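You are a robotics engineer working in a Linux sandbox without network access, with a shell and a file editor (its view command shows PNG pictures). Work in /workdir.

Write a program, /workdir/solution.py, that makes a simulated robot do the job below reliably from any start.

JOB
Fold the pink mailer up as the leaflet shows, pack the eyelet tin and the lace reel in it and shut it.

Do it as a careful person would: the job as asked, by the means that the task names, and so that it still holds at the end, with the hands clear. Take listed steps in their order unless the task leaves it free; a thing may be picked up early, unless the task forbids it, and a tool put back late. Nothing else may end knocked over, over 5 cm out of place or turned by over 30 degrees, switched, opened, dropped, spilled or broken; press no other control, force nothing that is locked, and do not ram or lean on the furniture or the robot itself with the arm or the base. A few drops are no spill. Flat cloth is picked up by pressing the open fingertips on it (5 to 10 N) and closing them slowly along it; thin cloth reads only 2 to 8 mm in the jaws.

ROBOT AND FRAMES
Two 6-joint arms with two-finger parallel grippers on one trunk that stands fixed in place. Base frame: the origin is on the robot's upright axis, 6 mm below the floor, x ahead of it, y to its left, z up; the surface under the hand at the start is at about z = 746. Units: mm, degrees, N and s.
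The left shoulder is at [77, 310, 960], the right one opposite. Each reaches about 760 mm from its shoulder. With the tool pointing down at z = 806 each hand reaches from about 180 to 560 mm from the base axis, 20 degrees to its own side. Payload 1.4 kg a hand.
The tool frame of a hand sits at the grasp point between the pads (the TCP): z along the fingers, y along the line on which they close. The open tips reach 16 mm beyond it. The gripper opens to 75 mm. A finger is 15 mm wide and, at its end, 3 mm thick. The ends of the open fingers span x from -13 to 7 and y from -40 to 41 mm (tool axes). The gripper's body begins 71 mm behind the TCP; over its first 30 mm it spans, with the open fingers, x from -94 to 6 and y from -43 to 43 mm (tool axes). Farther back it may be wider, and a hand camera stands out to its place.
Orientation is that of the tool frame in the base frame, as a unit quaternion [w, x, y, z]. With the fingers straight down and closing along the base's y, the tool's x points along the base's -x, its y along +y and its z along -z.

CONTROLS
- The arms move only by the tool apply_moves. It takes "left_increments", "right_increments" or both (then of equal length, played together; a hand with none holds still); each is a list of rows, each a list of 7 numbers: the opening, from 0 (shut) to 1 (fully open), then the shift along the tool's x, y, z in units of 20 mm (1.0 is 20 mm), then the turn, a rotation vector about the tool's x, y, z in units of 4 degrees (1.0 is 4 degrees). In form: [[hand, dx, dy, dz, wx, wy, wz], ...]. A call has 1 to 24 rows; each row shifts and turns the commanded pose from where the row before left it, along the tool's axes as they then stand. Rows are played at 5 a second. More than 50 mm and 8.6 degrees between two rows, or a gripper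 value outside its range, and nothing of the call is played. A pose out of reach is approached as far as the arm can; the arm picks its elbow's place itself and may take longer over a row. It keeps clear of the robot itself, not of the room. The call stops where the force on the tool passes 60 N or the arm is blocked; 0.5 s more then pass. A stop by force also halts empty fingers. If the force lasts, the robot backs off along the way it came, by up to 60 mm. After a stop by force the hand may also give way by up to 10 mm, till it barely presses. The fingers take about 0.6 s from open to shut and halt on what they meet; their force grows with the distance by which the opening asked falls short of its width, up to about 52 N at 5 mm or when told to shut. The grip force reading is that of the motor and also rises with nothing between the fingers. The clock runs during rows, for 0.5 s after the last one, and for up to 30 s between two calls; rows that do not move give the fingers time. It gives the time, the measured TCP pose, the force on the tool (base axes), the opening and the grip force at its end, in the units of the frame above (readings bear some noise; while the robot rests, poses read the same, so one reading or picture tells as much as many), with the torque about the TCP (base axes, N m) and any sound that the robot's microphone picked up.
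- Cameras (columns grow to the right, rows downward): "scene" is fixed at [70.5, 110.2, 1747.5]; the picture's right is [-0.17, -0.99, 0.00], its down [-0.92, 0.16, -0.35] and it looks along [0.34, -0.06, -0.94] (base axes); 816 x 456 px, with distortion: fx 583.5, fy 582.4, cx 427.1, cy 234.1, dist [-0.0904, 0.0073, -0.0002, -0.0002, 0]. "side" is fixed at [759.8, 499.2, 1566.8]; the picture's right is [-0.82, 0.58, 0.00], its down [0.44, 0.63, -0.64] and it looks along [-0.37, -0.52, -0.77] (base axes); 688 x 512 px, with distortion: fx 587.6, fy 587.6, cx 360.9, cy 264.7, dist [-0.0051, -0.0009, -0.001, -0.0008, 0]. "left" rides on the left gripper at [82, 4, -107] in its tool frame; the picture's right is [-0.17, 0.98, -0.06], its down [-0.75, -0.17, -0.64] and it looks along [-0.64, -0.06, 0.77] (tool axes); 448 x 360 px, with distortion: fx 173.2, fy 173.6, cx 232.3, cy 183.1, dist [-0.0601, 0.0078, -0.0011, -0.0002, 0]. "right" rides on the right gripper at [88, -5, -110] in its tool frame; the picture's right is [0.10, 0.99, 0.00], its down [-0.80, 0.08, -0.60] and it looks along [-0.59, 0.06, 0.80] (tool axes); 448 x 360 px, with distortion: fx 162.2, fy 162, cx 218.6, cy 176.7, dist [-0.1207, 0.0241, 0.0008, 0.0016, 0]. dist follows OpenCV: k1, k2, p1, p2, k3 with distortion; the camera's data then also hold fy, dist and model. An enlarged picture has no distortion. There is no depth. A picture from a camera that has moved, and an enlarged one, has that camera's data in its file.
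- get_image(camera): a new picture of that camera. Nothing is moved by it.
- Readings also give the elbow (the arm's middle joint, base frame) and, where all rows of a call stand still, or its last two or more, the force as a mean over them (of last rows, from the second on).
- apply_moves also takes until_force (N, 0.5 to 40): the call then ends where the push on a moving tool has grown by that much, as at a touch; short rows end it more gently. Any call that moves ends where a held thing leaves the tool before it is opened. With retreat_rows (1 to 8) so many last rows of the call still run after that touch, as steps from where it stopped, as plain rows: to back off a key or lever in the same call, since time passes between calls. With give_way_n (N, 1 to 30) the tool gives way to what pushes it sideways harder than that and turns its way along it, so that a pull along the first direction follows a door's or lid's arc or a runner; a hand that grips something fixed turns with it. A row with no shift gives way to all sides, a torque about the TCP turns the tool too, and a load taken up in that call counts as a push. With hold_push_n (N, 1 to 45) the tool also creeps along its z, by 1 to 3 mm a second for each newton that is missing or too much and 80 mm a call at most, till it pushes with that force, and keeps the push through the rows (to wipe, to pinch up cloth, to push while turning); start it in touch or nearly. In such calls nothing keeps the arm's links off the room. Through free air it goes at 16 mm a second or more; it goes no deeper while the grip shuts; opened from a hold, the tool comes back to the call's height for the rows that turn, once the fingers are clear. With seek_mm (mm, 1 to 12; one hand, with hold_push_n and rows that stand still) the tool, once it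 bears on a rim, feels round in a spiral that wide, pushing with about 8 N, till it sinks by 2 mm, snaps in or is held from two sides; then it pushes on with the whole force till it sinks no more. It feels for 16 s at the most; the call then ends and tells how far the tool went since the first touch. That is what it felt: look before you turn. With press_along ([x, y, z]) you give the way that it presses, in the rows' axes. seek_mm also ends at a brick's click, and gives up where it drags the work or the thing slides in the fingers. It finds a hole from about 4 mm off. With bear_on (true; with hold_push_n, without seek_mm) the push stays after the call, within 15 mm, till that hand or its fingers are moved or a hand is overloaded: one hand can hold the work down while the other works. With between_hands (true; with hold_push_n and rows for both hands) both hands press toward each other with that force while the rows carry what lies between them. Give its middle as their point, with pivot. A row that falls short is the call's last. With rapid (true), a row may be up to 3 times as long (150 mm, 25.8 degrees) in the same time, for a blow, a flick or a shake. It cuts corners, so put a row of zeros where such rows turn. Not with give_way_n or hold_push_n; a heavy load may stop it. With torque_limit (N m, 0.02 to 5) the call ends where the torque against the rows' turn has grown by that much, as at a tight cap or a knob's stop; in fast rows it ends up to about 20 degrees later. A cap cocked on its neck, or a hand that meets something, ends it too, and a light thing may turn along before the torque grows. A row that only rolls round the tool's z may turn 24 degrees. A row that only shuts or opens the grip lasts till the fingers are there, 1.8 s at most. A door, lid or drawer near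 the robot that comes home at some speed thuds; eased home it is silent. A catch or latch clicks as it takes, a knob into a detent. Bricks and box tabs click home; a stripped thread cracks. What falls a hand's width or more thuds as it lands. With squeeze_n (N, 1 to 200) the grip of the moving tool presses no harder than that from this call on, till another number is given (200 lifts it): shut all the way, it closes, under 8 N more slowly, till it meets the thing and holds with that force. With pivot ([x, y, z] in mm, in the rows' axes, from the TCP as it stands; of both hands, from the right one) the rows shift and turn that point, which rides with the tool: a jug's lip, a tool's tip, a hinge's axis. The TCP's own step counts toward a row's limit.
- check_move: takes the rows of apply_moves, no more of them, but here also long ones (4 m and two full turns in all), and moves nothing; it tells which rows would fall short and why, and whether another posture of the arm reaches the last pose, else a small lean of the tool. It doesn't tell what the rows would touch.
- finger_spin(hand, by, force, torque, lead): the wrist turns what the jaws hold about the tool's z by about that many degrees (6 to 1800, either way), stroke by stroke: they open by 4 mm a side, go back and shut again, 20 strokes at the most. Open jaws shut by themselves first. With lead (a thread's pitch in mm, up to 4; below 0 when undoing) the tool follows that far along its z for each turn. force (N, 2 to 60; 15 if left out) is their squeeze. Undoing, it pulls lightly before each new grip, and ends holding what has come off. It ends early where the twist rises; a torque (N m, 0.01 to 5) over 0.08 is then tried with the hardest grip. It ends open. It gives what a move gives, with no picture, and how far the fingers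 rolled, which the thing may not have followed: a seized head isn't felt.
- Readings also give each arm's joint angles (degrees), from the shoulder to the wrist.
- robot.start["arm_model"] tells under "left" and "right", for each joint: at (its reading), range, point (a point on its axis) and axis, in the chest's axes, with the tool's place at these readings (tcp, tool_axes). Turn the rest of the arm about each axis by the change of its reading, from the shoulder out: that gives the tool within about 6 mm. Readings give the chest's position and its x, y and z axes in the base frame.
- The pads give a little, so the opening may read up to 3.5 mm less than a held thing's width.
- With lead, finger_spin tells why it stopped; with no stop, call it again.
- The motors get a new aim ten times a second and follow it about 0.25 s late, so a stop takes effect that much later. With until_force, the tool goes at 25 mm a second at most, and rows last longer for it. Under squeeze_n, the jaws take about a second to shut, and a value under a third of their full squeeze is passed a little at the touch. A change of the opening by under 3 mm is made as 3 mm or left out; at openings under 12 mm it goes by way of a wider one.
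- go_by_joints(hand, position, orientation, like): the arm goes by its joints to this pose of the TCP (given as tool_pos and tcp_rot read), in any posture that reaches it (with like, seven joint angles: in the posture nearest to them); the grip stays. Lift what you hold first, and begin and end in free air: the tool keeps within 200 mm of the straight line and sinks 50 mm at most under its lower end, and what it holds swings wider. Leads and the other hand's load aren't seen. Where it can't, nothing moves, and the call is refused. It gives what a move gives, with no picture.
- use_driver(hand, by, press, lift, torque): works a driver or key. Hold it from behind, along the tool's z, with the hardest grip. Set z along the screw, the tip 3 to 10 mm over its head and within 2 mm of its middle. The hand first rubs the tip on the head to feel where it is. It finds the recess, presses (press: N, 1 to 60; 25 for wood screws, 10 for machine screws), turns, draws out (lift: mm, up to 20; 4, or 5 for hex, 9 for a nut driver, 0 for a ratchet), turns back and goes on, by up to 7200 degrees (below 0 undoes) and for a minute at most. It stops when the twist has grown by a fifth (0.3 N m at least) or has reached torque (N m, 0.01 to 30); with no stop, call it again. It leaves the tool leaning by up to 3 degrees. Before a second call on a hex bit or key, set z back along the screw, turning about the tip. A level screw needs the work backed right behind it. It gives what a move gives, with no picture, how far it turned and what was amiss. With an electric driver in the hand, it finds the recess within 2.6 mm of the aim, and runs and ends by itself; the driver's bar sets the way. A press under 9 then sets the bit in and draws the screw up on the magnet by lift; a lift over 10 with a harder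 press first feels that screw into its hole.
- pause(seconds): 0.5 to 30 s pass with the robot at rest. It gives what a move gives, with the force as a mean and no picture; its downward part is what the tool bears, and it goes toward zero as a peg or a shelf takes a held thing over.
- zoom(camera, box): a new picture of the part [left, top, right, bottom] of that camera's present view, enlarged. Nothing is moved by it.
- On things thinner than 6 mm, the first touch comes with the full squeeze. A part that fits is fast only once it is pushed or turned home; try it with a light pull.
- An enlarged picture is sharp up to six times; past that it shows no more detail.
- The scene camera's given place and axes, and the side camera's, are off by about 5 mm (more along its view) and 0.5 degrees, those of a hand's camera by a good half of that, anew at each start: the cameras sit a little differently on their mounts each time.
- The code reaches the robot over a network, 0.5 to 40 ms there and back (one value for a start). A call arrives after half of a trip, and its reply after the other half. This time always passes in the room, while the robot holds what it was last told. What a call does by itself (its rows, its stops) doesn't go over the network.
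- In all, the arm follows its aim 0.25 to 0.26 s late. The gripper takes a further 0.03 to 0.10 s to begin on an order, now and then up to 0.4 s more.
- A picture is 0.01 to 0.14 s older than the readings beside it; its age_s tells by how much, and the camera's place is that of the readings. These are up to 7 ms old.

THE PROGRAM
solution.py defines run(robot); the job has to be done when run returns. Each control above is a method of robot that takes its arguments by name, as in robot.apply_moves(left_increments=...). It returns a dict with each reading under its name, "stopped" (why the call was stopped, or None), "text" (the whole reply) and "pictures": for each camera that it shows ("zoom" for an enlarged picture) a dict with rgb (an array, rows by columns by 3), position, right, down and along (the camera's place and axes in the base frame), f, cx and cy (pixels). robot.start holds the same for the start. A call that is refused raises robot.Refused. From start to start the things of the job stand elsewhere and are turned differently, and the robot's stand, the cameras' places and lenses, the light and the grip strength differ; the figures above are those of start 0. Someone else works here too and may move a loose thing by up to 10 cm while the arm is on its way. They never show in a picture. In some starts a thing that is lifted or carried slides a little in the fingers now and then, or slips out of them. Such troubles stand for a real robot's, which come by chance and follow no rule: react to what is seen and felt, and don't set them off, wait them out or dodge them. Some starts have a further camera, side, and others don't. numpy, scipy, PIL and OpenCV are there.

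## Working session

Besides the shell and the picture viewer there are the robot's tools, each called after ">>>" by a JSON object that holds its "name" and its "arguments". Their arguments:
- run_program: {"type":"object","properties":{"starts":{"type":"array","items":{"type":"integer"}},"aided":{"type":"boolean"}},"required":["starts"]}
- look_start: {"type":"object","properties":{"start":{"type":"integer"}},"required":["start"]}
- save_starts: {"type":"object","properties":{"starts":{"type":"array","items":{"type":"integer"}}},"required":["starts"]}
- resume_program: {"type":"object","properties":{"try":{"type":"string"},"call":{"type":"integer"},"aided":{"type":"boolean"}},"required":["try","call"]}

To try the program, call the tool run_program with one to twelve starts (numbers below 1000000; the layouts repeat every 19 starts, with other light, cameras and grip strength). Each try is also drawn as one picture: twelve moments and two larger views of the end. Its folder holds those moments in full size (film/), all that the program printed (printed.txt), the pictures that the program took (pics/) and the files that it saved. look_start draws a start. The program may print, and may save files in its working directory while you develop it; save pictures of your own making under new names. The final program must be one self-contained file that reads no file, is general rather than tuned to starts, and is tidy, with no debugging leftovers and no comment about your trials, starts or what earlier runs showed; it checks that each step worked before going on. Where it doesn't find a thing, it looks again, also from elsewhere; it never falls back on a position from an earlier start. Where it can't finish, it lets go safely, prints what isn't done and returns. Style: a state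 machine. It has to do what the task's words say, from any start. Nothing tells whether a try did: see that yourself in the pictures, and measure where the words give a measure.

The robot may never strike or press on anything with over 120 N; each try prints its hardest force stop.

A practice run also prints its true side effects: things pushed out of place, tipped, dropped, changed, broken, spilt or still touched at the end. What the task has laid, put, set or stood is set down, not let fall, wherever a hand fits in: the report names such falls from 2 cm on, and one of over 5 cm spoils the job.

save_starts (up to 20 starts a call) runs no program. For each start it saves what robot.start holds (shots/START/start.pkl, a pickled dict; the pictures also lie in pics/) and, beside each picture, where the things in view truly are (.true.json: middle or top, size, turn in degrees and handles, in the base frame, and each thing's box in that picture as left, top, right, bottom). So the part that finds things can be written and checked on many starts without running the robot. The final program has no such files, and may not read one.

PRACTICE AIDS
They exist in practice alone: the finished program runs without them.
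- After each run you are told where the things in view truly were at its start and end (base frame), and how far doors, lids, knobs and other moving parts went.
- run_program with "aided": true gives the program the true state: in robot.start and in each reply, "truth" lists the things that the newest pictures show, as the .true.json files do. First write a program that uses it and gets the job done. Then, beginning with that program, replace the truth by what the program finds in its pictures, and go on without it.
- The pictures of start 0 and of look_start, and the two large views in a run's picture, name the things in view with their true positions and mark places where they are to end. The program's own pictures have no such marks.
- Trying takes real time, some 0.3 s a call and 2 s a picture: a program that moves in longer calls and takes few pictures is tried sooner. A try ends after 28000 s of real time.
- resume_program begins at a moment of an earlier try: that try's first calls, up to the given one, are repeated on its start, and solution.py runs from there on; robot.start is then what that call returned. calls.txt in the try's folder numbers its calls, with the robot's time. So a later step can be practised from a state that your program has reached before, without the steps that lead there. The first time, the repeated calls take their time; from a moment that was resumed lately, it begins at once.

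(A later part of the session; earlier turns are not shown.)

```bash
cd /workdir && cat src/a_kin.py src/b_card.py src/d_arm.py
```

```text
import contextlib
import re

import cv2
import numpy as np
from scipy.ndimage import gaussian_filter1d
from scipy.optimize import least_squares
from scipy.spatial.transform import Rotation

HANDS = ('left', 'right')
SIGN = {'left': 1, 'right': -1}
OTHER = {'left': 'right', 'right': 'left'}
EX, EY, EZ = np.eye(3)
DOWN = np.diag([-1.0, 1.0, -1.0])


# ---------------------------------------------------------------- geometry

def vec(*values):
    return np.array(values, float)


def unit(v):
    v = np.asarray(v, float)
    return v / (np.linalg.norm(v, axis=-1, keepdims=True) + 1e-12)


def turn(degrees):
    """Rotation matrix of a rotation vector given in degrees."""
    return cv2.Rodrigues(np.radians(np.asarray(degrees, float)))[0]


def turn_of(matrix):
    return np.degrees(Rotation.from_matrix(matrix).as_rotvec())


def frame(rotation=np.eye(3), origin=(0, 0, 0)):
    pose = np.eye(4)
    pose[:3, :3] = rotation
    pose[:3, 3] = origin
    return pose


def inverse(pose):
    return frame(pose[:3, :3].T, -pose[:3, :3].T @ pose[:3, 3])


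def apply(pose, points):
    return np.asarray(points, float) @ pose[:3, :3].T + pose[:3, 3]


def about(point, degrees):
    """The motion that turns by a rotation vector about a point."""
    rotation = turn(degrees)
    return frame(rotation, point - rotation @ point)


# ---------------------------------------------------------------- arm kinematics

WRIST = vec(-44, 0, -166.3)
JOINT_LOW = vec(-148, -88, 2, -88, 2, -118)
JOINT_HIGH = vec(173, 118, 175, 88, 178, 118)
JOINT_HOME = vec(0, 0, 90, 0, 90, 0)


def chain(hand, q):
    """Tool pose, joint places and joint axes at the joint angles q."""
    s = SIGN[hand]
    links = [vec(60, 300 * s, 960), vec(20, 0, 0), vec(0, 0, 264), vec(245, 0, 60), vec(74, 0, 0), vec(0, 0, 0)]
    local_axes = [-s * EZ, EY, EY, EY, s * EZ, -s * EX]
    place, rotation, places, axes = np.zeros(3), np.eye(3), [], []
    for link, axis, angle in zip(links, local_axes, q - JOINT_HOME):
        place = place + rotation @ link
        places.append(place)
        axes.append(rotation @ axis)
        rotation = rotation @ turn(axis * angle)
    rotation = rotation @ np.column_stack([-EZ, EY, EX])
    return frame(rotation, place - rotation @ WRIST), np.array(places), np.array(axes)


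def joints_for(hand, pose):
    """Joint angles for a tool pose, and how many degrees they stay inside their limits."""
    s = SIGN[hand]
    wrist = apply(pose, WRIST) - vec(60, 300 * s, 960)
    heading = np.degrees(np.arctan2(wrist[1], wrist[0]))
    tool = turn(-heading * EZ) @ pose[:3, :3]
    pitch = np.arctan2(-tool[2, 2], tool[0, 2])
    swing = np.degrees(np.arcsin(np.clip(tool[1, 2], -1, 1)))
    rest = turn(-swing * EZ) @ turn(-np.degrees(pitch) * EY) @ tool
    roll = np.degrees(np.arctan2(rest[2, 1], rest[1, 1]))
    out = np.hypot(wrist[0], wrist[1]) - 20 - 74 * np.cos(pitch)
    up = wrist[2] + 74 * np.sin(pitch)
    upper, fore, span = 264.0, np.hypot(245, 60), np.hypot(out, up)
    bend = np.arccos(np.clip((span ** 2 - upper ** 2 - fore ** 2) / (2 * upper * fore), -1, 1))
    shoulder = np.degrees(np.arctan2(out, up) - np.arctan2(fore * np.sin(bend), upper + fore * np.cos(bend)))
    elbow = np.degrees(bend + np.arctan2(60, 245))
    q = vec(-s * heading, shoulder, elbow, np.degrees(pitch) - shoulder - elbow + 90, 90 + s * swing, -s * roll)
    return q, min(np.min(q - JOINT_LOW), np.min(JOINT_HIGH - q), (upper + fore - 8 - span) / 2)


CHEST_FRONT, CHEST_TOP = 150, 835
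HAND_BALLS = np.array([(0, 0, 10, 7), (-10, 0, -10, 17), (-22, 0, -35, 28), (-44, 0, -112, 30), (-44, 0, -140, 30),
                       (85, 0, -115, 21), (50, 0, -125, 12), (15, 0, -125, 12)]
                      + [(x, y, -72, 26) for x in (-14, -72) for y in (-21, 21)], float)


def arm_balls(hand, q):
    """Middles and radii of balls that cover the hand, the wrist motors and the forearm."""
    pose, places, axes = chain(hand, q)
    out = SIGN[hand] * axes[4]
    arm = [places[4], places[4] + 40 * out, places[4] + 75 * out, places[3],
           *(places[3] + k * (places[2] - places[3]) for k in (0.2, 0.4, 0.6))]
    return np.vstack([apply(pose, HAND_BALLS[:, :3]), arm]), np.r_[HAND_BALLS[:, 3], 36, 38, 38, 42, 32, 32, 32]


def chest_gap(balls):
    middles, radii = balls
    beyond = middles[:, [0, 2]] - (CHEST_FRONT, CHEST_TOP)
    plate = np.linalg.norm(np.maximum(beyond, 0), axis=1) + np.minimum(beyond.max(1), 0)
    post = np.hypot(middles[:, 0] - 60, abs(middles[:, 1]) - 300) - 50 + np.maximum(middles[:, 2] - 1000, 0)
    return (np.minimum(plate, post) - radii).min()


def arm_gap(one, other):
    return (np.linalg.norm(one[0][:, None] - other[0], axis=2) - one[1][:, None] - other[1]).min()


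# ---------------------------------------------------------------- the mailer

# The mailer's frame: the origin in the middle of its base, x toward the lid, y to the left.
CARD = 3.0


def both_sides(half):
    return half + [(x, -y) for x, y in reversed(half)]


def mailer_panels():
    """For each panel its parent, a point of its crease, the way it runs from there, and its flat outline."""
    notch = [(-110.5 + 11 * np.sin(a), 11 * np.cos(a)) for a in np.radians([0, 35, 70])]
    panels = {
        'base': (None, (0, 0), (1, 0), both_sides([(-49, 78.2), (49, 78.2)])),
        'front': ('base', (-49, 0), (-1, 0), both_sides([(-49, 75), (-110.5, 75)] + notch)),
        'back': ('base', (49, 0), (1, 0), both_sides([(49, 75), (110, 75)])),
        'lid': ('back', (110, 0), (1, 0), both_sides([(110, 67), (205.5, 67)])),
        'flap': ('lid', (205.5, 0), (1, 0),
                 both_sides([(205.5, 62.5), (240, 62.5), (247.8, 61), (254.5, 56.5), (259, 49.8), (260.5, 42)])),
    }
    for side, s in SIGN.items():
        ear = [(52.5, 75), (52.5, 116), (56, 120), (92.5, 120), (107.5, 94.5), (108, 75)]
        wing = [(112, 67), (113.5, 76), (121, 92), (134, 106), (153, 119.5), (181.5, 119.5), (198.5, 67)]
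        for name, parent, crease, outline in [
            ('front ear', 'front', 75, [(-x, y) for x, y in ear]),
            ('back ear', 'back', 75, ear),
            ('wing', 'lid', 67, wing),
            ('outer', 'base', 78.2, [(-50.5, 78.2), (-50.5, 139.2), (50.5, 139.2), (50.5, 78.2)]),
            ('top', side + ' outer', 139.2, [(-46.5, 139.2), (-46.2, 146.2), (46.2, 146.2), (46.5, 139.2)]),
            ('inner', side + ' top', 146.2, [(-46.2, 146.2), (-43.5, 205.5), (43.5, 205.5), (46.2, 146.2)]),
        ]:
            panels[f'{side} {name}'] = (parent, (0, s * crease), (0, s), [(x, s * y) for x, y in outline])
    return {name: (parent, vec(*point, 0), vec(*way, 0), np.array([vec(x, y, 0) for x, y in outline]))
            for name, (parent, point, way, outline) in panels.items()}


PANELS = mailer_panels()


def panel_poses(angles):
    """The motion of each panel from the flat blank at these crease angles."""
    poses = {None: np.eye(4)}
    for name, (parent, point, way, _) in PANELS.items():
        angle = angles.get(name, 0)
        poses[name] = poses[parent] @ about(point, angle * vec(way[1], -way[0], 0)) if angle else poses[parent]
    return poses


def rim_of(outline, step=3):
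    """Points along an outline and their outward normals."""
    points, normals = [], []
    following = np.roll(outline, -1, 0)
    sense = np.sign(np.cross(outline, following)[:, 2].sum())
    for a, b in zip(outline, following):
        for distance in np.arange(2, np.linalg.norm(b - a) - 1.9, step):
            points.append(a + distance * unit(b - a))
            normals.append(sense * np.cross(unit(b - a), EZ))
    return np.array(points), np.array(normals)


RIMS = {name: rim_of(outline) for name, (*_, outline) in PANELS.items()}


# ---------------------------------------------------------------- moving the arms

TIP = vec(0, 0, 16)
NO_FORCE = vec(0, 0, 0)
STIFFNESS = vec(80, 80, 80, 10, 10, 10)
FRICTION = vec(0.23, 0.23, 0.23, 0.42, 0.45, 0.38)
DROOP = vec(0, 0.015, 0.015, 0, 0, 0)
LINK_MASSES = (1.4, 0.9, 0.46, 0.4, 0.7)


class Trouble(Exception):
    """A step can't go on as planned."""


def reading(reply, hand):
    w, x, y, z = reply[hand + '_tcp_rot']
    return frame(Rotation.from_quat([x, y, z, w]).as_matrix(), reply[hand + '_tool_pos'])


def blend(first, last, share, point=TIP):
    """A pose between two others, with the given point of the tool on a straight line."""
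    rotation = first[:3, :3] @ turn(share * turn_of(first[:3, :3].T @ last[:3, :3]))
    return frame(rotation, (1 - share) * apply(first, point) + share * apply(last, point) - rotation @ point)


def rows_between(first, last, millimetres, degrees):
    step = inverse(first) @ last
    return int(np.ceil(max(np.linalg.norm(step[:3, 3]) / millimetres, np.linalg.norm(turn_of(step[:3, :3])) / degrees)))


def joint_torques(places, axes, point, force):
    return (np.cross(point - places, force) * axes).sum(1) / 1000


def weight_torques(hand, q):
    pose, places, axes = chain(hand, q)
    middles = [*(places[1:4] + places[2:5]) / 2, places[4], apply(pose, (-44, 0, -90))]
    return sum(joint_torques(places, axes, middle, -9.81 * mass * EZ) * (np.arange(6) <= link)
               for link, (middle, mass) in enumerate(zip(middles, LINK_MASSES), 1))


def error_causes(hand, q, lag=np.zeros(6)):
    """What parts the true joint angles from their readings: offset, sag, play under weight, play when driven."""
    weight = weight_torques(hand, q)
    return np.array([np.ones(6), weight, np.tanh(weight / 0.05), np.tanh(lag / 0.1)])


class Arm:
    """One arm, its calibration and the moves that are queued for it."""

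    def __init__(self, hand, start):
        self.hand, self.sign = hand, SIGN[hand]
        self.errors, self.stand = np.zeros((4, 6)), np.eye(4)
        self.read = self.commanded = self.aim = self.goal = reading(start, hand)
        self.mount = inverse(self.read) @ camera_pose(start['pictures'][hand])
        self.width = self.grip = min(start[hand + '_gripper_width'], 75)
        self.q, self.lead = joints_for(hand, self.read)[0], np.zeros(6)
        self.work, self.point, self.force = np.eye(4), TIP, NO_FORCE
        self.queue = []

    def joints(self):
        """The joint readings and the causes of their errors."""
        q = joints_for(self.hand, self.read)[0]
        return q, error_causes(self.hand, q, joints_for(self.hand, self.commanded)[0] - q)

    def pose(self):
        q, causes = self.joints()
        return self.stand @ chain(self.hand, q + (self.errors * causes).sum(0))[0]

    def place(self):
        """Where the tool's working point is, in the frame of the work."""
        return apply(inverse(self.work) @ self.pose(), self.point)

    def lag(self):
        return apply(inverse(self.work) @ self.goal, self.point) - self.place()

    def joints_at(self, pose):
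        return joints_for(self.hand, inverse(self.stand) @ pose)

    def can(self, place, rotation, point=TIP):
        """Whether the arm can take a pose in the frame of the work."""
        q, room = self.joints_at(self.work @ frame(rotation, place - rotation @ point))
        return room > 2 and chest_gap(arm_balls(self.hand, q)) > 36

    def joints_near(self, pose):
        """Joint angles for a pose; at the end of its reach the hand leans a little toward the shoulder."""
        tip = apply(pose, self.point)
        axis = unit(np.cross(tip - (60, 300 * self.sign, 0), EZ))
        for lean in np.arange(0, 12, 0.5):
            q, room = self.joints_at(about(tip, lean * axis) @ pose)
            if room > 0:
                return q
        raise Trouble(f'the {self.hand} arm does not reach')

    def to(self, place=None, rotation=None, point=None, grip=None, force=NO_FORCE, pace=25, swing=7, rows=1):
        """Queues a straight move of the working point in the frame of the work, pushing with a force at its end."""
        self.point = self.point if point is None else vec(*point)
        self.grip = self.grip if grip is None else grip
        now = inverse(self.work) @ self.goal
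        place = apply(now, self.point) if place is None else vec(*place)
        rotation = now[:3, :3] if rotation is None else rotation
        first, last = self.goal, self.work @ frame(rotation, place - rotation @ self.point)
        before, after = self.force, self.work[:3, :3] @ vec(*force)
        count = max(rows, rows_between(first, last, pace, swing))
        for share in np.arange(1, count + 1) / count:
            self.add(blend(first, last, share, self.point), before + share * (after - before))

    def by(self, shift, **how):
        self.to(apply(inverse(self.work) @ self.goal, self.point) + shift, **how)

    def add(self, goal, force):
        """Queues the command under which the soft joints come to a pose and push with a force there."""
        q = self.joints_near(goal)
        causes = error_causes(self.hand, q)
        q = q - (self.errors * causes).sum(0)
        friction = FRICTION + 0.055 * abs(causes[1])
        self.lead = np.clip(self.lead + 8 * (q - self.q), -friction, friction)
        pose, places, axes = chain(self.hand, q)
        push = np.degrees(joint_torques(places, axes, apply(pose, self.point), force) / STIFFNESS)
        aim = q + self.lead + push - DROOP * causes[1]
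        if chest_gap(arm_balls(self.hand, aim)) < 20:
            raise Trouble(f'the {self.hand} hand would come too near the chest')
        self.goal, self.force, self.q = goal, force, q
        self.queue.append((chain(self.hand, aim)[0], self.grip, q))

    def row(self, aim, grip):
        step = inverse(self.commanded) @ aim
        self.commanded = aim
        return [float(np.clip(grip / 75, 0, 1)), *step[:3, 3] / 20, *turn_of(step[:3, :3]) / 4]


class Body:
    """Both arms and the calls that move them."""

    def __init__(self, robot):
        self.robot = robot
        self.arms = {hand: Arm(hand, robot.start) for hand in HANDS}
        self.left, self.right = self.arms.values()
        self.news = ''

    def take(self, reply):
        self.news += reply['text']
        for hand, arm in self.arms.items():
            arm.read, arm.width = reading(reply, hand), reply[hand + '_gripper_width']

    def pause(self, seconds):
        self.take(self.robot.pause(seconds=seconds))

    def check_apart(self):
        paths = [[q for *_, q in arm.queue] or [arm.q] for arm in self.arms.values()]
        for row in range(max(map(len, paths))):
            if arm_gap(*(arm_balls(hand, path[min(row, len(path) - 1)]) for hand, path in zip(HANDS, paths))) < 2:
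                raise Trouble('the arms would meet')

    def play(self, **options):
        """Plays the queued moves of both arms together, and goes on where card only slipped in the fingers."""
        self.check_apart()
        self.news = ''
        while self.left.queue or self.right.queue:
            moving = [arm for arm in self.arms.values() if arm.queue]
            rows, steps = {arm.hand: [] for arm in moving}, []
            for step in range(max(len(arm.queue) for arm in moving)):
                targets = [(arm, arm.commanded, *arm.queue[min(step, len(arm.queue) - 1)][:2]) for arm in moving]
                count = max(1, *(rows_between(first, last, 45, 8.4) for _, first, last, _ in targets))
                if len(steps) + count > 24:
                    break
                steps += [step] * count
                for arm, first, last, grip in targets:
                    rows[arm.hand] += [arm.row(blend(first, last, (k + 1) / count), grip) for k in range(count)]
            reply = self.robot.apply_moves(**{hand + '_increments': rows[hand] for hand in rows}, **options)
            self.take(reply)
            stop = re.search(r'row (\d+)', reply['stopped'] or '')
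            played = steps[min(int(stop[1]), len(steps)) - 1 if stop else -1] + 1
            for arm in moving:
                arm.aim, arm.queue = arm.queue[:played][-1][0], arm.queue[played:]
            if reply['stopped']:
                options = {}
                for arm in self.arms.values():
                    arm.commanded, arm.queue = arm.read, arm.queue or [(arm.aim, arm.grip, arm.q)]
                if 'left the tool' not in reply['stopped']:
                    raise Trouble(reply['stopped'])
            elif 'out of reach' in reply['text']:
                self.find_commanded()
                raise Trouble('an arm fell short of its aim')

    def find_commanded(self):
        """Makes the poses where the hands are the commanded ones."""
        for hand, arm in self.arms.items():
            x, y, z, w = Rotation.from_matrix(arm.read[:3, :3]).as_quat()
            arm.commanded = arm.read
            with contextlib.suppress(self.robot.Refused):
                self.take(self.robot.go_by_joints(hand=hand, position=arm.read[:3, 3].tolist(), orientation=[w, x, y, z]))

    def forget_moves(self):
        for arm in self.arms.values():
            arm.queue, arm.goal, arm.force, arm.q = [], arm.pose(), NO_FORCE, arm.joints()[0]


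def sin(degrees):
    return np.sin(np.radians(degrees))


def cos(degrees):
    return np.cos(np.radians(degrees))


def across(arm, back=0, out=0):
    """The jaws close along y, the camera is toward the robot; the hand leans back and out to its own side."""
    return turn(-arm.sign * out * EX) @ turn(-back * EY) @ DOWN


def along(arm, out=0, back=0):
    """The jaws close along x, the camera is on the outside; the hand leans out to its own side and back."""
    return turn(-back * EY) @ turn(-arm.sign * out * EX) @ turn(-arm.sign * 90 * EZ) @ DOWN
```

```bash
cd /workdir && cat src/h_fold.py
```

```text
# ---------------------------------------------------------------- folding the tray

CORNER = vec(6.5, 0, 16)
PINCH = vec(0, 0, 8)
SETTING_TIME = 6


def press_down(arm, x, y, grip, rotation=None):
    """Queues holding the card on the table with both fingertips."""
    arm.to((x, y, 110), along(arm, 38) if rotation is None else rotation, CORNER, grip, pace=40)
    arm.to((x, y, 10))
    arm.to((x, y, CARD / 2), force=-EZ, pace=3)
    arm.to(force=-14 * EZ, rows=3)


def let_up(arm):
    arm.to(rows=3)
    arm.by(10 * EZ, pace=5)
    arm.by(100 * EZ)


def pinch(body, arm, place, squeeze=18):
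    """Shuts the fingers on one layer of card."""
    arm.to(place, grip=0, rows=7)
    body.play(squeeze_n=squeeze)
    if arm.width > 4:
        body.pause(1)
    if not 0.8 < arm.width < 5:
        raise Trouble(f'the {arm.hand} fingers missed the card')


class Hinge:
    """A flat panel that turns about a crease: a point of the crease, the way the panel runs and its length."""

    def __init__(self, point, way, length):
        self.point, self.way, self.length = vec(*point, 0), vec(*way, 0), length
        self.axis = np.cross(self.way, EZ)

    def turned(self, angle, out, up=0):
        return turn(angle * self.axis) @ (out * self.way + up * EZ)

    def place(self, angle, out, up=0):
        return self.point + self.turned(angle, out, up)

    def angle_of(self, place):
        return np.degrees(np.arctan2(place[2] + 1, (place - self.point) @ self.way))

    def pad(self, rotation, height=0):
        """The point on the shut fingers that faces the panel's edge, at a height over their tips."""
        x, y, _ = -self.way @ rotation
        return 6.5 if max(x, -rotation[2, 0]) > 0.1 else 0.7, np.sign(y) * (3 + 0.135 * height), 16 - height


def lift_edge(body, arm, hinge, rotation, top, push=5, roll=0.6):
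    """Presses a fingertip against a flat panel's cut edge and lifts the panel by friction to an angle."""
    length, way = hinge.length, hinge.way
    arm.to(hinge.place(0, length + 8, 90), rotation, hinge.pad(rotation), 0, pace=40)
    arm.to(hinge.place(0, length + 8, 5))
    body.play()
    arm.to(hinge.place(0, length + 5, -2.5), force=-EZ, pace=2)
    arm.to(hinge.place(0, length + 4, -2.5), force=-6 * EZ)
    body.play()
    for out, inward, down in ((3, 0, 2.5), (-1, 2, 2.5), (-2, push + 2, 3), (-2, push + 2, 5), (-2, push, 3)):
        arm.to(hinge.place(0, length + out, -3), force=-inward * way - down * EZ, pace=2)
    body.play()
    reached = aim = 0
    lift = push / 4
    for _ in range(8):
        for aim in np.linspace(aim, min(reached + 18, top + 3), 4)[1:]:
            arm.to(hinge.place(aim, length - 2, -1.5), turn(roll * min(aim, 55) * hinge.axis) @ rotation,
                   force=hinge.turned(aim, -push, lift), pace=9, swing=5)
        body.play()
        reached = hinge.angle_of(arm.place())
        lift += 0.1 * (aim - reached)
        if reached > top - 3:
            break
    for out in (0, 3, 12):
        arm.to(hinge.place(min(reached, top + 5), length + out))
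    arm.by(hinge.turned(top, 8), rotation=rotation)


def push_over(body, arm, hinge, rotation, rest, leans, push, end=174):
    """Lays a panel that stands a little open over flat, and holds it there till its crease has set."""
    def leaning(angle):
        return turn(-np.interp(angle, (90, 150), leans) * hinge.axis) @ rotation

    length, way = hinge.length, hinge.way
    height = min(length * sin(rest) - 2, 12)
    edge = hinge.place(rest, length, -1.5)
    arm.to(edge + 12 * way + 10 * EZ, leaning(0), hinge.pad(rotation, height), 0)
    arm.to(edge + 10 * way)
    body.play()
    arm.to(edge + 3 * way, pace=3)
    arm.to(edge, force=-2 * way, pace=3)
    arm.to(force=-push * way)
    body.play()
    for angle in np.arange(rest + 5, 91, 7):
        inward = np.interp(angle, (50, 80), (push, 0))
        arm.to(hinge.place(angle, length - 1, -1.5), force=hinge.turned(angle, -inward, 1.5), pace=12)
    for angle in (*range(100, end - 1, 9), end, end):
        arm.to(hinge.place(angle, length - height, -1.5), leaning(angle), hinge.pad(rotation),
               force=hinge.turned(angle, 0, angle / 30), pace=12)
    body.play()
    body.pause(SETTING_TIME)
    for angle in np.linspace(end - 14, 0.43 * end, 7):
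        arm.to(hinge.place(angle, length - height, -1.5), leaning(angle), pace=15)
    arm.by(60 * EZ)


def fold_back_ear(job, arm):
    holder, s = job.other(arm), arm.sign
    hinge = Hinge((75, 75 * s), (0, s), 45)
    press_down(holder, 0, -50 * s, 45)
    job.body.play()
    lift_edge(job.body, arm, hinge, turn(20 * s * EZ) @ across(arm), 42, 5, 0.5)
    push_over(job.body, arm, hinge, across(arm), 15, (12, 0), 4)
    job.stand_back(arm)
    job.body.play()
    let_up(holder)
    job.angles[arm.hand + ' back ear'] = 102


def on_back_ear(arm, angle):
    return vec(49, 75 * arm.sign, 0) + turn(-angle * EY) @ vec(39, 0, 29)


def swing_back_wall(job, arm, back, end):
    """Pinches the standing back ear and turns the back wall up by it. The hand keeps its hold."""
    start = job.angles['back']
    beside = on_back_ear(arm, start) - 4 * arm.sign * EY
    arm.to(beside + turn(-back * EY) @ vec(-15, 0, 70), across(arm, back), PINCH, 30, pace=40)
    arm.to(beside + turn(-back * EY) @ vec(0, 0, 30))
    arm.to(beside, pace=10)
    job.body.play()
    pinch(job.body, arm, on_back_ear(arm, start))
    for angle in np.linspace(start, end, int((end - start) / 5) + 2):
        arm.to(on_back_ear(arm, angle), across(arm, back + angle - start), force=turn(-angle * EY) @ vec(-0.6, 0, 0.8))
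    job.body.play()
    job.angles['back'] = end


def leave_pinch(arm, grip=24):
    arm.to(grip=grip, rows=3)
    arm.by(-45 * arm.goal[:3, 2] @ arm.work[:3, :3])
    arm.by(40 * EZ)


def raise_back_wall(job):
    arm, start = job.right, job.angles['back']
    back, end = start - 38, start
    while back < 45 and not arm.can(on_back_ear(arm, start) + 30 * EZ, across(arm, back), PINCH):
        back += 2
    while end < 89 and back + end - start < 52 and arm.can(on_back_ear(arm, end), across(arm, back + end - start), PINCH):
        end += 2
    press_down(job.left, -25, 35, 36)
    job.body.play()
    swing_back_wall(job, job.right, back, end)
    job.body.pause(SETTING_TIME)
    leave_pinch(job.right)
    job.stand_back(job.right)
    job.body.play()
    let_up(job.left)
    job.angles['back'] = 0.58 * end


def slide(job, arm, target):
    """Slides the mailer over the table under two fingertips."""
    press_down(arm, -32, 10 * arm.sign, 66)
    job.body.play()
    way = unit(target[:3, 3] - job.mailer[:3, 3])
    arm.work = target
    arm.to((-32, 10 * arm.sign, CARD / 2), along(arm, 38), force=4 * way @ target[:3, :3] - 12 * EZ, pace=6, swing=2)
    job.body.play()
    arm.to(arm.place(), force=-8 * EZ)
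    let_up(arm)
    job.set_mailer(target)


def tip_on_lid(job, arm):
    """Presses the back wall flat, so that the base rocks up off the table."""
    hinge, start = Hinge((49, 15 * arm.sign), (1, 0), 61), job.angles['back']
    arm.to(hinge.place(start, 50, 12) + 60 * EZ, along(arm, 38), CORNER + 16 * arm.sign * EY, 29, pace=40)
    arm.to(hinge.place(start, 50, 12))
    for angle in np.linspace(start, 0, 9):
        arm.to(hinge.place(angle, 50, CARD / 2), pace=6)
    arm.to(force=-10 * EZ, rows=2)


def raise_front_wall(job):
    """Takes the front wall in the air, and keeps it up while the base comes down again."""
    body, arm, holder = job.body, job.right, job.left

    def hold(base, wall, out=42):
        return vec(49 - 98 * cos(base) - out * cos(wall), 36 * arm.sign, 98 * sin(base) + out * sin(wall))

    tip_on_lid(job, holder)
    body.play()
    start, steep = job.angles['back'], 60
    rotation = along(arm, 35, 90 - steep)
    arm.to(hold(start, start) + 55 * vec(-cos(steep), 0, sin(steep)), rotation, PINCH, 60, pace=40)
    arm.to(hold(start, start), pace=15)
    body.play(squeeze_n=200)
    for angle in np.linspace(start, steep, 5):
        arm.to(hold(angle, angle), grip=np.interp(angle, (start, steep), (60, 20)))
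    pinch(body, arm, None, 22)
    let_up(holder)
    job.stand_back(holder)
    body.play()
    for share in np.linspace(0, 1, 12):
        wall = steep + share * (95 - steep)
        arm.to(hold(steep * (1 - share), wall), along(arm, 35, 90 - wall), force=-3 * share * EZ)
    body.play()
    job.set_mailer(frame(origin=(380, -20, job.mailer[2, 3])))
    arm.to(hold(0, 95), along(arm, 35, -5), pace=8, swing=2)
    body.play()
    arm.to(hold(0, 78), along(arm, 35, 12))
    leave_pinch(arm, 50)
    job.angles['front'] = 55


def fold_front_wall(job):
    arm, holder = job.right, job.left
    press_down(holder, 22, 5, 30, along(holder, 38, -8))
    holder.to(force=(-2, 0, -15))
    job.body.play()
    arm.to((-100, -30, 100), along(arm, 35), CORNER, 0, pace=40)
    push_over(job.body, arm, Hinge((-49, -30), (-1, 0), 61.5), along(arm, 35), job.angles['front'], (0, 28), 1.5, 150)
    job.stand_back(arm)
    job.body.play()
    let_up(holder)
    job.angles['front'] = 100


def hold_front_wall(job, arm):
    """Holds the mailer down by its front wall, and that upright."""
    hinge = Hinge((-49, 48 * arm.sign), (-1, 0), 61.5)
    above = hinge.place(job.angles['front'], 110)
    arm.to(above, along(arm, 36), TIP, 46, pace=40)
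    arm.to(hinge.place(job.angles['front'], 45) - 8 * arm.sign * EY - 4 * EZ, pace=15)
    job.body.play()
    arm.to(hinge.place(91, 41) - 8 * arm.sign * EY, along(arm, 36, -1))
    pinch(job.body, arm, None)
    arm.to(force=-8 * EZ, rows=2)
    job.body.play()
    job.angles['front'] = 91


def brace(holder, arm):
    """Queues for the holding hand the force that meets the other hand's push."""
    push = arm.force @ holder.work[:3, :3]
    holder.to(force=(-push[0], -push[1], holder.force[2]), rows=len(arm.queue) - len(holder.queue))


def lead(job, arm, places, axes, rotations, force):
    """Pushes held card along a path. The aim stays just ahead of the finger, and the force follows its lag."""
    holder, last, aim, reached = job.other(arm), len(places) - 1, 0, 0
    for _ in range(last):
        for aim in range(aim + 1, min(reached + 3, last) + 1) or [aim]:
            arm.to(places[aim], rotations[aim], force=axes[aim] @ force)
        brace(holder, arm)
        job.body.play()
        lag = arm.lag() - holder.lag() * (1, 1, 0)
        reached = np.linalg.norm(places - (places[aim] - lag), axis=1).argmin()
        force = force + 0.07 * lag @ axes[aim]
        if aim == last and reached >= last - 1:
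            return
        if np.linalg.norm(force) > 11:
            break
    raise Trouble(f'the card does not give way to the {arm.hand} finger')


def sweep_flat(job, arm, crease, way, side, radius, rotation):
    """Sweeps a flap of an upright panel round with one finger, and pinches it flat on the panel till it has set."""
    body, holder, grip = job.body, job.other(arm), min(74, radius + 24)
    finger = (0, np.sign(rotation[:, 1] @ side) * (grip / 2 + 1.5), 16)

    def ahead(angle):
        return cos(angle) * side - sin(angle) * way

    def behind(angle):
        clear = 1.5 + 3 * abs(cos(angle)) + 9 * abs(sin(angle))
        return crease + radius * ahead(angle - 90) - clear * ahead(angle)

    arm.to(behind(-22) + 75 * EZ, rotation, finger, grip, pace=40)
    arm.to(behind(-22), pace=15)
    body.play(squeeze_n=200)
    arm.to(behind(0), pace=6)
    angles = range(0, 161, 8)
    lead(job, arm, [behind(angle) for angle in angles],
         [np.column_stack([ahead(angle - 100), ahead(angle - 10)]) for angle in angles], [rotation] * len(angles), vec(0, 2))
    flat = crease - (radius + 4) * way
    for width in range(int(grip) - 10, 14, -10):
        arm.to(flat + (min((behind(160) - crease) @ side, width - 3) - width / 2) * side, point=TIP, grip=width,
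               force=-side)
    arm.to(flat + 1.5 * side, grip=0, rows=6)
    brace(holder, arm)
    body.play(squeeze_n=22)
    body.pause(SETTING_TIME)
    arm.to(flat + 7 * side, grip=22, rows=2)
    arm.to(flat, grip=grip, rows=2)
    for angle in range(135, 59, -15):
        arm.to(behind(angle), point=finger, pace=15)
    arm.by(75 * EZ)


def fold_front_ear(job, arm):
    holder, s = job.other(arm), arm.sign
    hold_front_wall(job, holder)
    sweep_flat(job, arm, vec(-49, 75 * s, 18), s * EY, EX, 33, along(arm, 35))
    job.stand_back(arm)
    job.body.play()
    leave_pinch(holder)
    job.angles[arm.hand + ' front ear'] = 102


def inner_wall(arm, outer, top, inner):
    return panel_poses({arm.hand + ' outer': outer, arm.hand + ' top': top, arm.hand + ' inner': inner})[arm.hand + ' inner']


def follow(job, arm, holder):
    """Shifts the working hand's frame by as much as the holding hand has given way."""
    arm.work = job.mailer @ frame(origin=-holder.lag() * (1, 1, 0))


def lift_side_wall(job, arm):
    """Tilts the mailer to get a finger under its side wall, stands that up and creases its top."""
    body, holder, s = job.body, job.other(arm), arm.sign
    spot, finger = vec(-28, 161 * s, -CARD / 2), vec(6.5, -2 * s, 16)
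    hold_front_wall(job, holder)
    held = inverse(job.mailer) @ holder.goal
    tilted = about(vec(0, -205 * s, 0), 10 * s * EX) @ held
    holder.to(apply(tilted, holder.point), tilted[:3, :3], swing=2)
    under = vec(spot[0], 178 * s, 32)
    arm.to(under + (0, 50 * s, 70), across(arm, 20, 45), finger, 0, pace=40)
    arm.to(under + (0, 45 * s, 8))
    body.play()
    arm.to(under, pace=10)
    body.play()
    holder.to(apply(held, holder.point), held[:3, :3], rows=8)
    holder.to(force=-8 * EZ, rows=2)
    arm.to(apply(inner_wall(arm, 55, 0, 0), spot), rows=8, force=(0, -0.7 * s, 0.5))
    for outer in (67, 79, 90):
        arm.to(apply(inner_wall(arm, outer, 0, 0), spot), across(arm, 20, 45 - (outer - 55) / 2), force=-1.5 * s * EY)
    brace(holder, arm)
    body.play()
    for top in range(10, 101, 15):
        follow(job, arm, holder)
        pose = inner_wall(arm, 90, top, 10)
        arm.to(apply(pose, spot), force=4 * pose[:3, 2] - s * EY, rows=2)
        brace(holder, arm)
        if top % 30 == 10:
            body.play()
    body.pause(SETTING_TIME)
    for angle in (80, 65, 50, 40):
        arm.to(apply(inner_wall(arm, angle, angle, 0), spot), pace=15)
        brace(holder, arm)
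    arm.by((0, 25 * s, 40))
    job.stand_back(arm)
    body.play()
    leave_pinch(holder)
    job.angles.update({arm.hand + ' outer': 50, arm.hand + ' top': 50, arm.hand + ' inner': 5})


def roll_side_wall(job, arm):
    """Rolls the inner wall over the ears with one finger, pinches the two walls and draws the tab into its slot."""
    body, s, back = job.body, arm.sign, 25
    spot = vec(-12, 195 * s, -CARD / 2)
    outer, top, inner = (job.angles[f'{arm.hand} {name}'] for name in ('outer', 'top', 'inner'))
    first = apply(inner_wall(arm, outer - 10, top, inner), spot)
    arm.to(first + 60 * EZ, across(arm, back, 20), (6.5, -38 * s, 16), 74, pace=40)
    arm.to(first)
    for angle in np.linspace(outer, 90, 6):
        arm.to(apply(inner_wall(arm, angle, min(top + (angle - outer) / 3, 85 - inner), inner), spot), force=(0, -s * angle / 60, -0.5))
    arm.to(apply(inner_wall(arm, 90, 75, 18), spot), force=(0, -1.5 * s, -1.5), pace=10)
    body.play(squeeze_n=200)
    for top, inner, lean in ((80, 22, 19), (85, 28, 17), (88, 40, 14), (86, 55, 10), (84, 70, 6), (78, 84, 2)):
        pose = inner_wall(arm, 90, top, inner)
        tip = apply(pose, spot)
        grip = (81 - s * tip[1]) / cos(lean)
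        arm.to(tip, across(arm, back, lean), (6.5, -s * grip / 2, 16), grip, force=(0, 0, 2 * pose[2, 2]), rows=2)
    body.play()
    for squeeze in (24, 36, 48):
        arm.to((spot[0], 74 * s, 16), across(arm, back), CORNER, 0, rows=6)
        body.play(squeeze_n=squeeze)
        if arm.width < 10.5:
            break
    arm.to(force=-18 * EZ, rows=8)
    body.play(squeeze_n=8)
    arm.to(arm.place(), rows=2)
    leave_pinch(arm, 40)
    job.stand_back(arm)
    body.play()
    job.angles.update({arm.hand + ' outer': 90, arm.hand + ' top': 87, arm.hand + ' inner': 93})


def lock_left_wall(job):
    swing_back_wall(job, job.right, job.angles['back'] - 37, 87)
    job.glance()
    roll_side_wall(job, job.left)
    leave_pinch(job.right)


def lock_right_wall(job):
    hold_front_wall(job, job.left)
    roll_side_wall(job, job.right)
    leave_pinch(job.left)
```

```bash
cd /workdir && cat src/j_lid.py src/g_job.py src/z_run.py dbg/dbg.py
```

```text
# ---------------------------------------------------------------- shutting the lid

def on_lid(job, panel, point, **angles):
    return apply(panel_poses({**job.angles, **angles})[panel], point)


def take_lid(job, arm, panel, hold, out):
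    """Pinches the standing lid, or its flap, from above."""
    rotation = along(arm, out, job.angles['back'] + job.angles['lid'] + job.angles['flap'] - 90)
    arm.to(on_lid(job, panel, (275, 130 * arm.sign, 0)), rotation, PINCH, 60, pace=40)
    arm.to(on_lid(job, panel, hold + (30, 22 * arm.sign, 0)))
    arm.to(on_lid(job, panel, hold), pace=15)
    job.body.play(squeeze_n=200)
    pinch(job.body, arm, None, 22)


def fold_wing(job, arm):
    holder, s = job.other(arm), arm.sign
    take_lid(job, holder, 'lid', vec(197, 44 * holder.sign, 0), 38)
    job.angles['lid'] = 90 - job.angles['back']
    holder.to(on_lid(job, 'lid', (197, 44 * holder.sign, 0)), along(holder, 38), force=-3 * EZ, rows=3)
    sweep_flat(job, arm, on_lid(job, 'lid', (153, 67 * s, 0)), s * EY, -EX, 33, along(arm, 58))
    job.stand_back(arm)
    job.body.play()
    leave_pinch(holder)
    job.angles[arm.hand + ' wing'] = 100


def press_on_side_wall(arm):
    """Queues holding the tray down by the top of a side wall, clear of the lid's way."""
    s = arm.sign
    arm.to((-10, 110 * s, 95), along(arm, 55), CORNER, 56, pace=40)
    arm.to((-10, 76 * s, 70))
    arm.to((-10, 76 * s, 62.5), force=-EZ, pace=3)
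    arm.to(force=(0, -s, -14), rows=3)


def leave_side_wall(arm):
    arm.to(rows=3)
    arm.by((0, 30 * arm.sign, 25))


def crease_flap(job):
    """Pinches the tuck flap from above and turns it forward while the lid stays upright."""
    body, arm, holder = job.body, job.right, job.left
    hold, upright = vec(240, -25, 0), 90 - job.angles['back']

    def take(lid, flap, **how):
        arm.to(on_lid(job, 'flap', hold, lid=upright + lid, flap=flap), along(arm, 30, lid + flap), **how)
        brace(holder, arm)

    press_on_side_wall(holder)
    body.play()
    take_lid(job, arm, 'flap', hold, 30)
    for angle in np.linspace(job.angles['flap'], 88, 14):
        take(-angle / 11, angle, force=min(angle / 20, 1.2) * EX)
    body.play()
    body.pause(SETTING_TIME)
    for angle in (75, 65, 55, 50):
        take(0, angle)
    arm.to(grip=45, rows=3)
    arm.by(-60 * arm.goal[:3, 2] @ arm.work[:3, :3])
    arm.by(-70 * EY)
    body.play()
    leave_side_wall(holder)
    job.angles.update(lid=upright, flap=50)


def tuck_flap(job):
    """Leads the flap round with a fingertip, and the lid with it, until it is well inside the front wall."""
    body, arm, holder = job.body, job.right, job.left
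    spot, lid, flap = vec(238, 25, -CARD / 2), job.angles['lid'], job.angles['flap']
    shut = 180 - job.angles['back']
    press_on_side_wall(holder)
    first = on_lid(job, 'flap', spot)
    arm.to(first + (0, -140, 40), along(arm, 40), (6.5, 0, 16), 0, pace=40)
    arm.to(first + (15, 0, 25))
    body.play()
    arm.to(first, pace=5)
    lids = np.r_[np.linspace(lid, lid + 10, 9)[:-1], np.arange(lid + 10, shut - 20, 2.5)]
    flaps = np.interp(lids, (lid, lid + 10, shut - 42, shut - 33, shut - 20), (flap, 100, 113, 113, 104))
    poses = np.array([panel_poses({**job.angles, 'lid': a, 'flap': b})['flap'] for a, b in zip(lids, flaps)])
    lead(job, arm, [apply(pose, spot) for pose in poses], poses[:, :3, :3], [along(arm, 40, a / 3) for a in lids], vec(0, 0, 3))
    body.pause(SETTING_TIME)
    arm.by((-12, 0, 6), pace=5)
    brace(holder, arm)
    arm.by((-10, -110, 70))
    body.play()
    leave_side_wall(holder)
    job.angles.update(lid=lids[-1], flap=100)


def press_lid(job):
    arm, shut = job.right, 180 - job.angles['back']
    spot = vec(188, 0, -CARD / 2)
    arm.to(on_lid(job, 'lid', spot) + 50 * EZ, across(arm, 25), CORNER, 60, pace=40)
    arm.to(on_lid(job, 'lid', spot) + 8 * EZ)
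    for lid in np.linspace(job.angles['lid'], shut, 8):
        arm.to(on_lid(job, 'lid', spot, lid=lid), force=-2 * EZ)
    job.body.play()
    for force in (6, 12):
        arm.to(force=-force * EZ, rows=2)
        job.body.play()
    job.body.pause(SETTING_TIME)
    let_up(arm)
    job.angles.update(lid=shut, flap=90)


# ---------------------------------------------------------------- what the job knows

BLANK_BOX = np.array([(x, y, 0) for x in (-135, 285) for y in (-230, 230)], float)


class Job:
    """The robot, and what it knows of the mailer and the table."""

    def __init__(self, robot):
        self.robot, self.body = robot, Body(robot)
        self.left, self.right = self.body.left, self.body.right
        self.scene_fix = np.eye(4)
        self.overview = self.mailer = None
        self.angles = dict.fromkeys(PANELS, 0.0)

    def other(self, arm):
        return self.body.arms[OTHER[arm.hand]]

    def set_mailer(self, pose):
        self.mailer = self.left.work = self.right.work = pose

    def scene(self, points=None):
        """A new view of the scene camera, enlarged round the points if some are given."""
        if points is None:
            picture = self.robot.get_image(camera='scene')['pictures']['scene']
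        else:
            picture = self.robot.zoom(camera='scene', box=self.overview.box_round(points))['pictures']['zoom']
        return View(picture, self.scene_fix @ camera_pose(picture))

    def hand_view(self, arm):
        return View(self.robot.get_image(camera=arm.hand)['pictures'][arm.hand], arm.pose() @ arm.mount)

    def stand_back(self, *arms):
        """Queues the way to where a hand is clear of the mailer and its camera watches it."""
        x, y, z = self.mailer[:3, 3]
        for arm in arms:
            arm.work = frame(origin=(np.clip(x, 300, 400), np.clip(y, -80, 80), z))
            arm.to((30, 230 * arm.sign, 130), across(arm, 0, 50), TIP, pace=40, swing=8)
            arm.work = self.mailer

    def look(self):
        self.stand_back(self.left, self.right)
        self.body.play()
        self.glance()

    def glance(self):
        pass


def survey(job):
    """Finds the flat blank, and calibrates the scene camera and both arms on it."""
    park(job.body, job.left, job.right)
    job.overview = job.scene()
    rough, score = find_flat_blank(job.overview, vec(400, 0), TABLE_HEIGHT)
    view = job.scene(apply(rough, BLANK_BOX))
    told, view.pose = view.pose, inverse(rough) @ view.pose
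    if score < 12 or not sight_flat_blank(view, (16, 8, 5, 3, 2)):
        raise Trouble('the flat mailer is not in sight')
    seen = told @ inverse(view.pose)
    blank = frame(turn(turn_of(seen[:3, :3]) * EZ), seen[:3, 3])
    fix = blank @ inverse(seen)
    job.scene_fix, job.overview.pose = fix @ job.scene_fix, fix @ job.overview.pose
    for arm in (job.left, job.right):
        calibrate_arm(job.body, arm, blank)
    job.set_mailer(blank)


STEPS = [
    ('survey', survey),
    ('left back ear', lambda job: fold_back_ear(job, job.left)),
    ('right back ear', lambda job: fold_back_ear(job, job.right)),
    ('back 1', raise_back_wall),
    ('back 2', raise_back_wall),
    ('slide', lambda job: slide(job, job.left, frame(origin=(340, np.clip(job.mailer[1, 3], -40, 20), job.mailer[2, 3])))),
    ('lift front', raise_front_wall),
    ('front', fold_front_wall),
    ('right front ear', lambda job: fold_front_ear(job, job.right)),
    ('left front ear', lambda job: fold_front_ear(job, job.left)),
    ('lift left', lambda job: lift_side_wall(job, job.left)),
    ('lock left', lock_left_wall),
    ('let go', lambda job: leave_pinch(job.right)),
    ('lift right', lambda job: lift_side_wall(job, job.right)),
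    ('lock right', lock_right_wall),
    ('left wing', lambda job: fold_wing(job, job.left)),
    ('right wing', lambda job: fold_wing(job, job.right)),
    ('flap', crease_flap),
    ('tuck', tuck_flap),
    ('shut', press_lid),
]


# ======== debugging wrapper ========
import pickle, time, traceback, sys
np.set_printoptions(precision=1,suppress=True,linewidth=200)
_print=print
def print(*a,**k):
    with open('log.txt','a') as f: _print(*a,file=f,**k)
TRUE={'pink mailer '+k.replace('wing','lid wing').replace('outer','outer wall').replace('inner','inner wall').replace('top','wall top').replace('flap','tuck flap')+(' wall' if k in('front','back') else ''):k for k in PANELS}
def short(a,lim=1.5): return ' '.join('%s=%.0f'%(''.join(w[0] for w in k.split()) if ' ' in k else k,a[k]) for k in PANELS if k in a and abs(a[k])>lim)
class Count:
    def __init__(s,robot): s.robot=robot; s.start=robot.start; s.n=0; s.Refused=robot.Refused; s.T={}; s.new={}; s.t=0; s.W=None; s.note(robot.start); s.trace=(); s.side=None
    def note(s,r):
        s.t=r.get('t',s.t)
        for t in r.get('truth',[]):
            if 'now' in t or 'now' not in s.T.get(t['name'],{}): s.T[t['name']]=s.new[t['name']]=t
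        ex=[l for l in r.get('text','').split('\n') if l and not l.startswith(('t:','left_','right_','chest')) and 'joints allow' not in l]
        if ex and s.n and 'pictures' not in r or ex and not r.get('pictures'): print('  TEXT',s.n,[e[:150] for e in ex])
    def __getattr__(s,k):
        f=getattr(s.robot,k)
        def g(**kw): s.n+=1; r=f(**kw); s.note(r); return r
        return g
    def angles(s,new=False): return {k:t['now'] for n,t in (s.new if new else s.T).items() if (k:=TRUE.get(n)) and 'now' in t}
    def pose(s,name='pink mailer'):
        m=s.T[name]; return (np.eye(4) if s.W is None else s.W)@frame(turn(EZ*(m['yaw']+90*(name=='pink mailer'))),m['centre'])
def side_zoom(job,half=150,p=(20,0,50)):
    R=job.robot; box=apply(job.mailer,vec(*p)+half*np.array([(1,0,0),(-1,0,0),(0,1,0),(0,-1,0),(0,0,1),(0,0,-1)]))
    if R.side is None: job.scene(box)
    else: R.zoom(camera='side',box=R.side.box_round(box))
def peek(job,cams=('left','right'),tag=''):
    R=job.robot
    if cams: R.new={}
    for c in cams:
        if c=='side': side_zoom(job,*CFG.get('zoom',()))
        else: R.get_image(camera=c)
    if 'pink mailer' in R.T:
        d=inverse(job.mailer)@R.pose(); print('     ==',tag,R.n,d[:3,3].round(),'%.0f'%turn_of(d[:3,:3])[2],R.T['pink mailer']['tilt'] or '',short(R.angles(True)))
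_play=Body.play
def play(s,**o):
    mv=[a for a in s.arms.values() if a.queue]; _play(s,**o)
    if s.robot.trace and mv:
        f=traceback.extract_stack()[-2]
        if f.name=='look': return
        fm=lambda v,k='%.0f':','.join(k%x for x in v)
        print(f.name[:8],*['%s %s off %s F %s w%.0f |'%(a.hand[0],fm(a.place()+a.lag()),fm(-a.lag()),fm(a.force@a.work[:3,:3],'%.1f'),a.width) for a in mv],end='')
        peek(JOB,[mv[0].hand if c=='own' else OTHER[mv[0].hand] if c=='other' else c for c in s.robot.trace])
Body.play=play
_vinit=View.__init__
def vinit(s,picture,pose): _vinit(s,picture,pose); s.picture=picture
View.__init__=vinit
def pack_view(v): return dict(v.picture,rgb=cv2.imencode('.png',v.picture['rgb'])[1],pose=v.pose)
def slim(v): return v and dict(v.picture,rgb=v.picture['rgb'].shape,pose=v.pose)
def fat(d): return d and View(dict(d,rgb=np.zeros(d['rgb'],'u1')),d['pose'])
_look=Job.glance
def look(job):
    R=job.robot; _look(job); R.new={}
    if R.T: side_zoom(job,130)
    views=[job.scene(apply(job.mailer,np.vstack([BLANK_BOX,(50,0,230)]))),job.hand_view(job.left),job.hand_view(job.right)]
    if 'pink mailer' not in R.T: return
    pickle.dump(dict(views=[pack_view(v) for v in views],angles=dict(job.angles),mailer=job.mailer,true=R.angles(True),pose=R.pose(),T=R.T,W=R.W,q={h:(a.joints()[0],a.pose(),a.width) for h,a in job.body.arms.items()}),open('look_%03d.pkl'%R.n,'wb'))
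    peek(job,(),'look'); job.angles.update(R.angles()); d=inverse(job.mailer)@R.pose()
    if np.hypot(*d[:2,3])>1.6 or abs(turn_of(d[:3,:3])[2])>.9: p=R.pose(); p[2,3]=job.mailer[2,3]; job.set_mailer(p)
Job.glance=look
def mark(job,name):
    R=job.robot
    d=dict(job={k:v for k,v in job.__dict__.items() if k not in('robot','body','left','right','overview')},overview=slim(job.overview),side=slim(R.side),arms={h:a.__dict__ for h,a in job.body.arms.items()},R=dict(n=R.n,T=R.T,W=R.W),name=name)
    pickle.dump(d,open('mark_%03d.pkl'%R.n,'wb')); print('MARK',R.n,name,'t=%.0f'%R.t)
def run(robot):
    global JOB
    R=Count(robot); names=[s[0] for s in STEPS]; first=0
    if RESUME:
        d=pickle.loads(RESUME); job=Job.__new__(Job); job.__dict__.update(d['job']); job.robot=R; R.__dict__.update(d['R']); job.overview=fat(d['overview']); R.side=fat(d['side'])
        b=job.body=Body.__new__(Body); b.robot=R; b.news=''; b.arms={h:Arm.__new__(Arm) for h in HANDS}
        for h in HANDS: b.arms[h].__dict__.update(d['arms'][h])
        job.left,job.right=b.left,b.right=b.arms.values(); first=names.index(CFG.get('first',d['name']))
    else:
        job=Job(R); p=robot.start['pictures'].get('side'); R.side=p and View(p,camera_pose(p))
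    JOB=job; job.angles.update(CFG.get('angles',{}))
    for name,act in STEPS[first:]:
        mark(job,name); R.trace=CFG.get('cams',('own',)) if name in CFG.get('trace',()) else ()
        try:
            act(job)
            if name=='survey' and 'pink mailer' in R.T: R.W=None; R.W=job.mailer@inverse(R.pose()); print('W',R.W[:3,3],*[np.round(a.errors[0],1) for a in job.body.arms.values()])
            if not name.endswith('+'): job.look()
        except Trouble as t: print('TROUBLE',t,job.left.width,job.right.width,[(f.name,f.line[:90]) for f in traceback.extract_tb(sys.exc_info()[2])[1:] if f.name not in('to','add','by','play','<lambda>')]); return
        if name==CFG.get('last'): break
    i=names.index(name)+1; mark(job,names[i] if i<len(names) else 'end')
_fit=fit_arm
def fit_arm(*a):
    m=_fit(*a); print('fit',a[0].hand,m); return m
```

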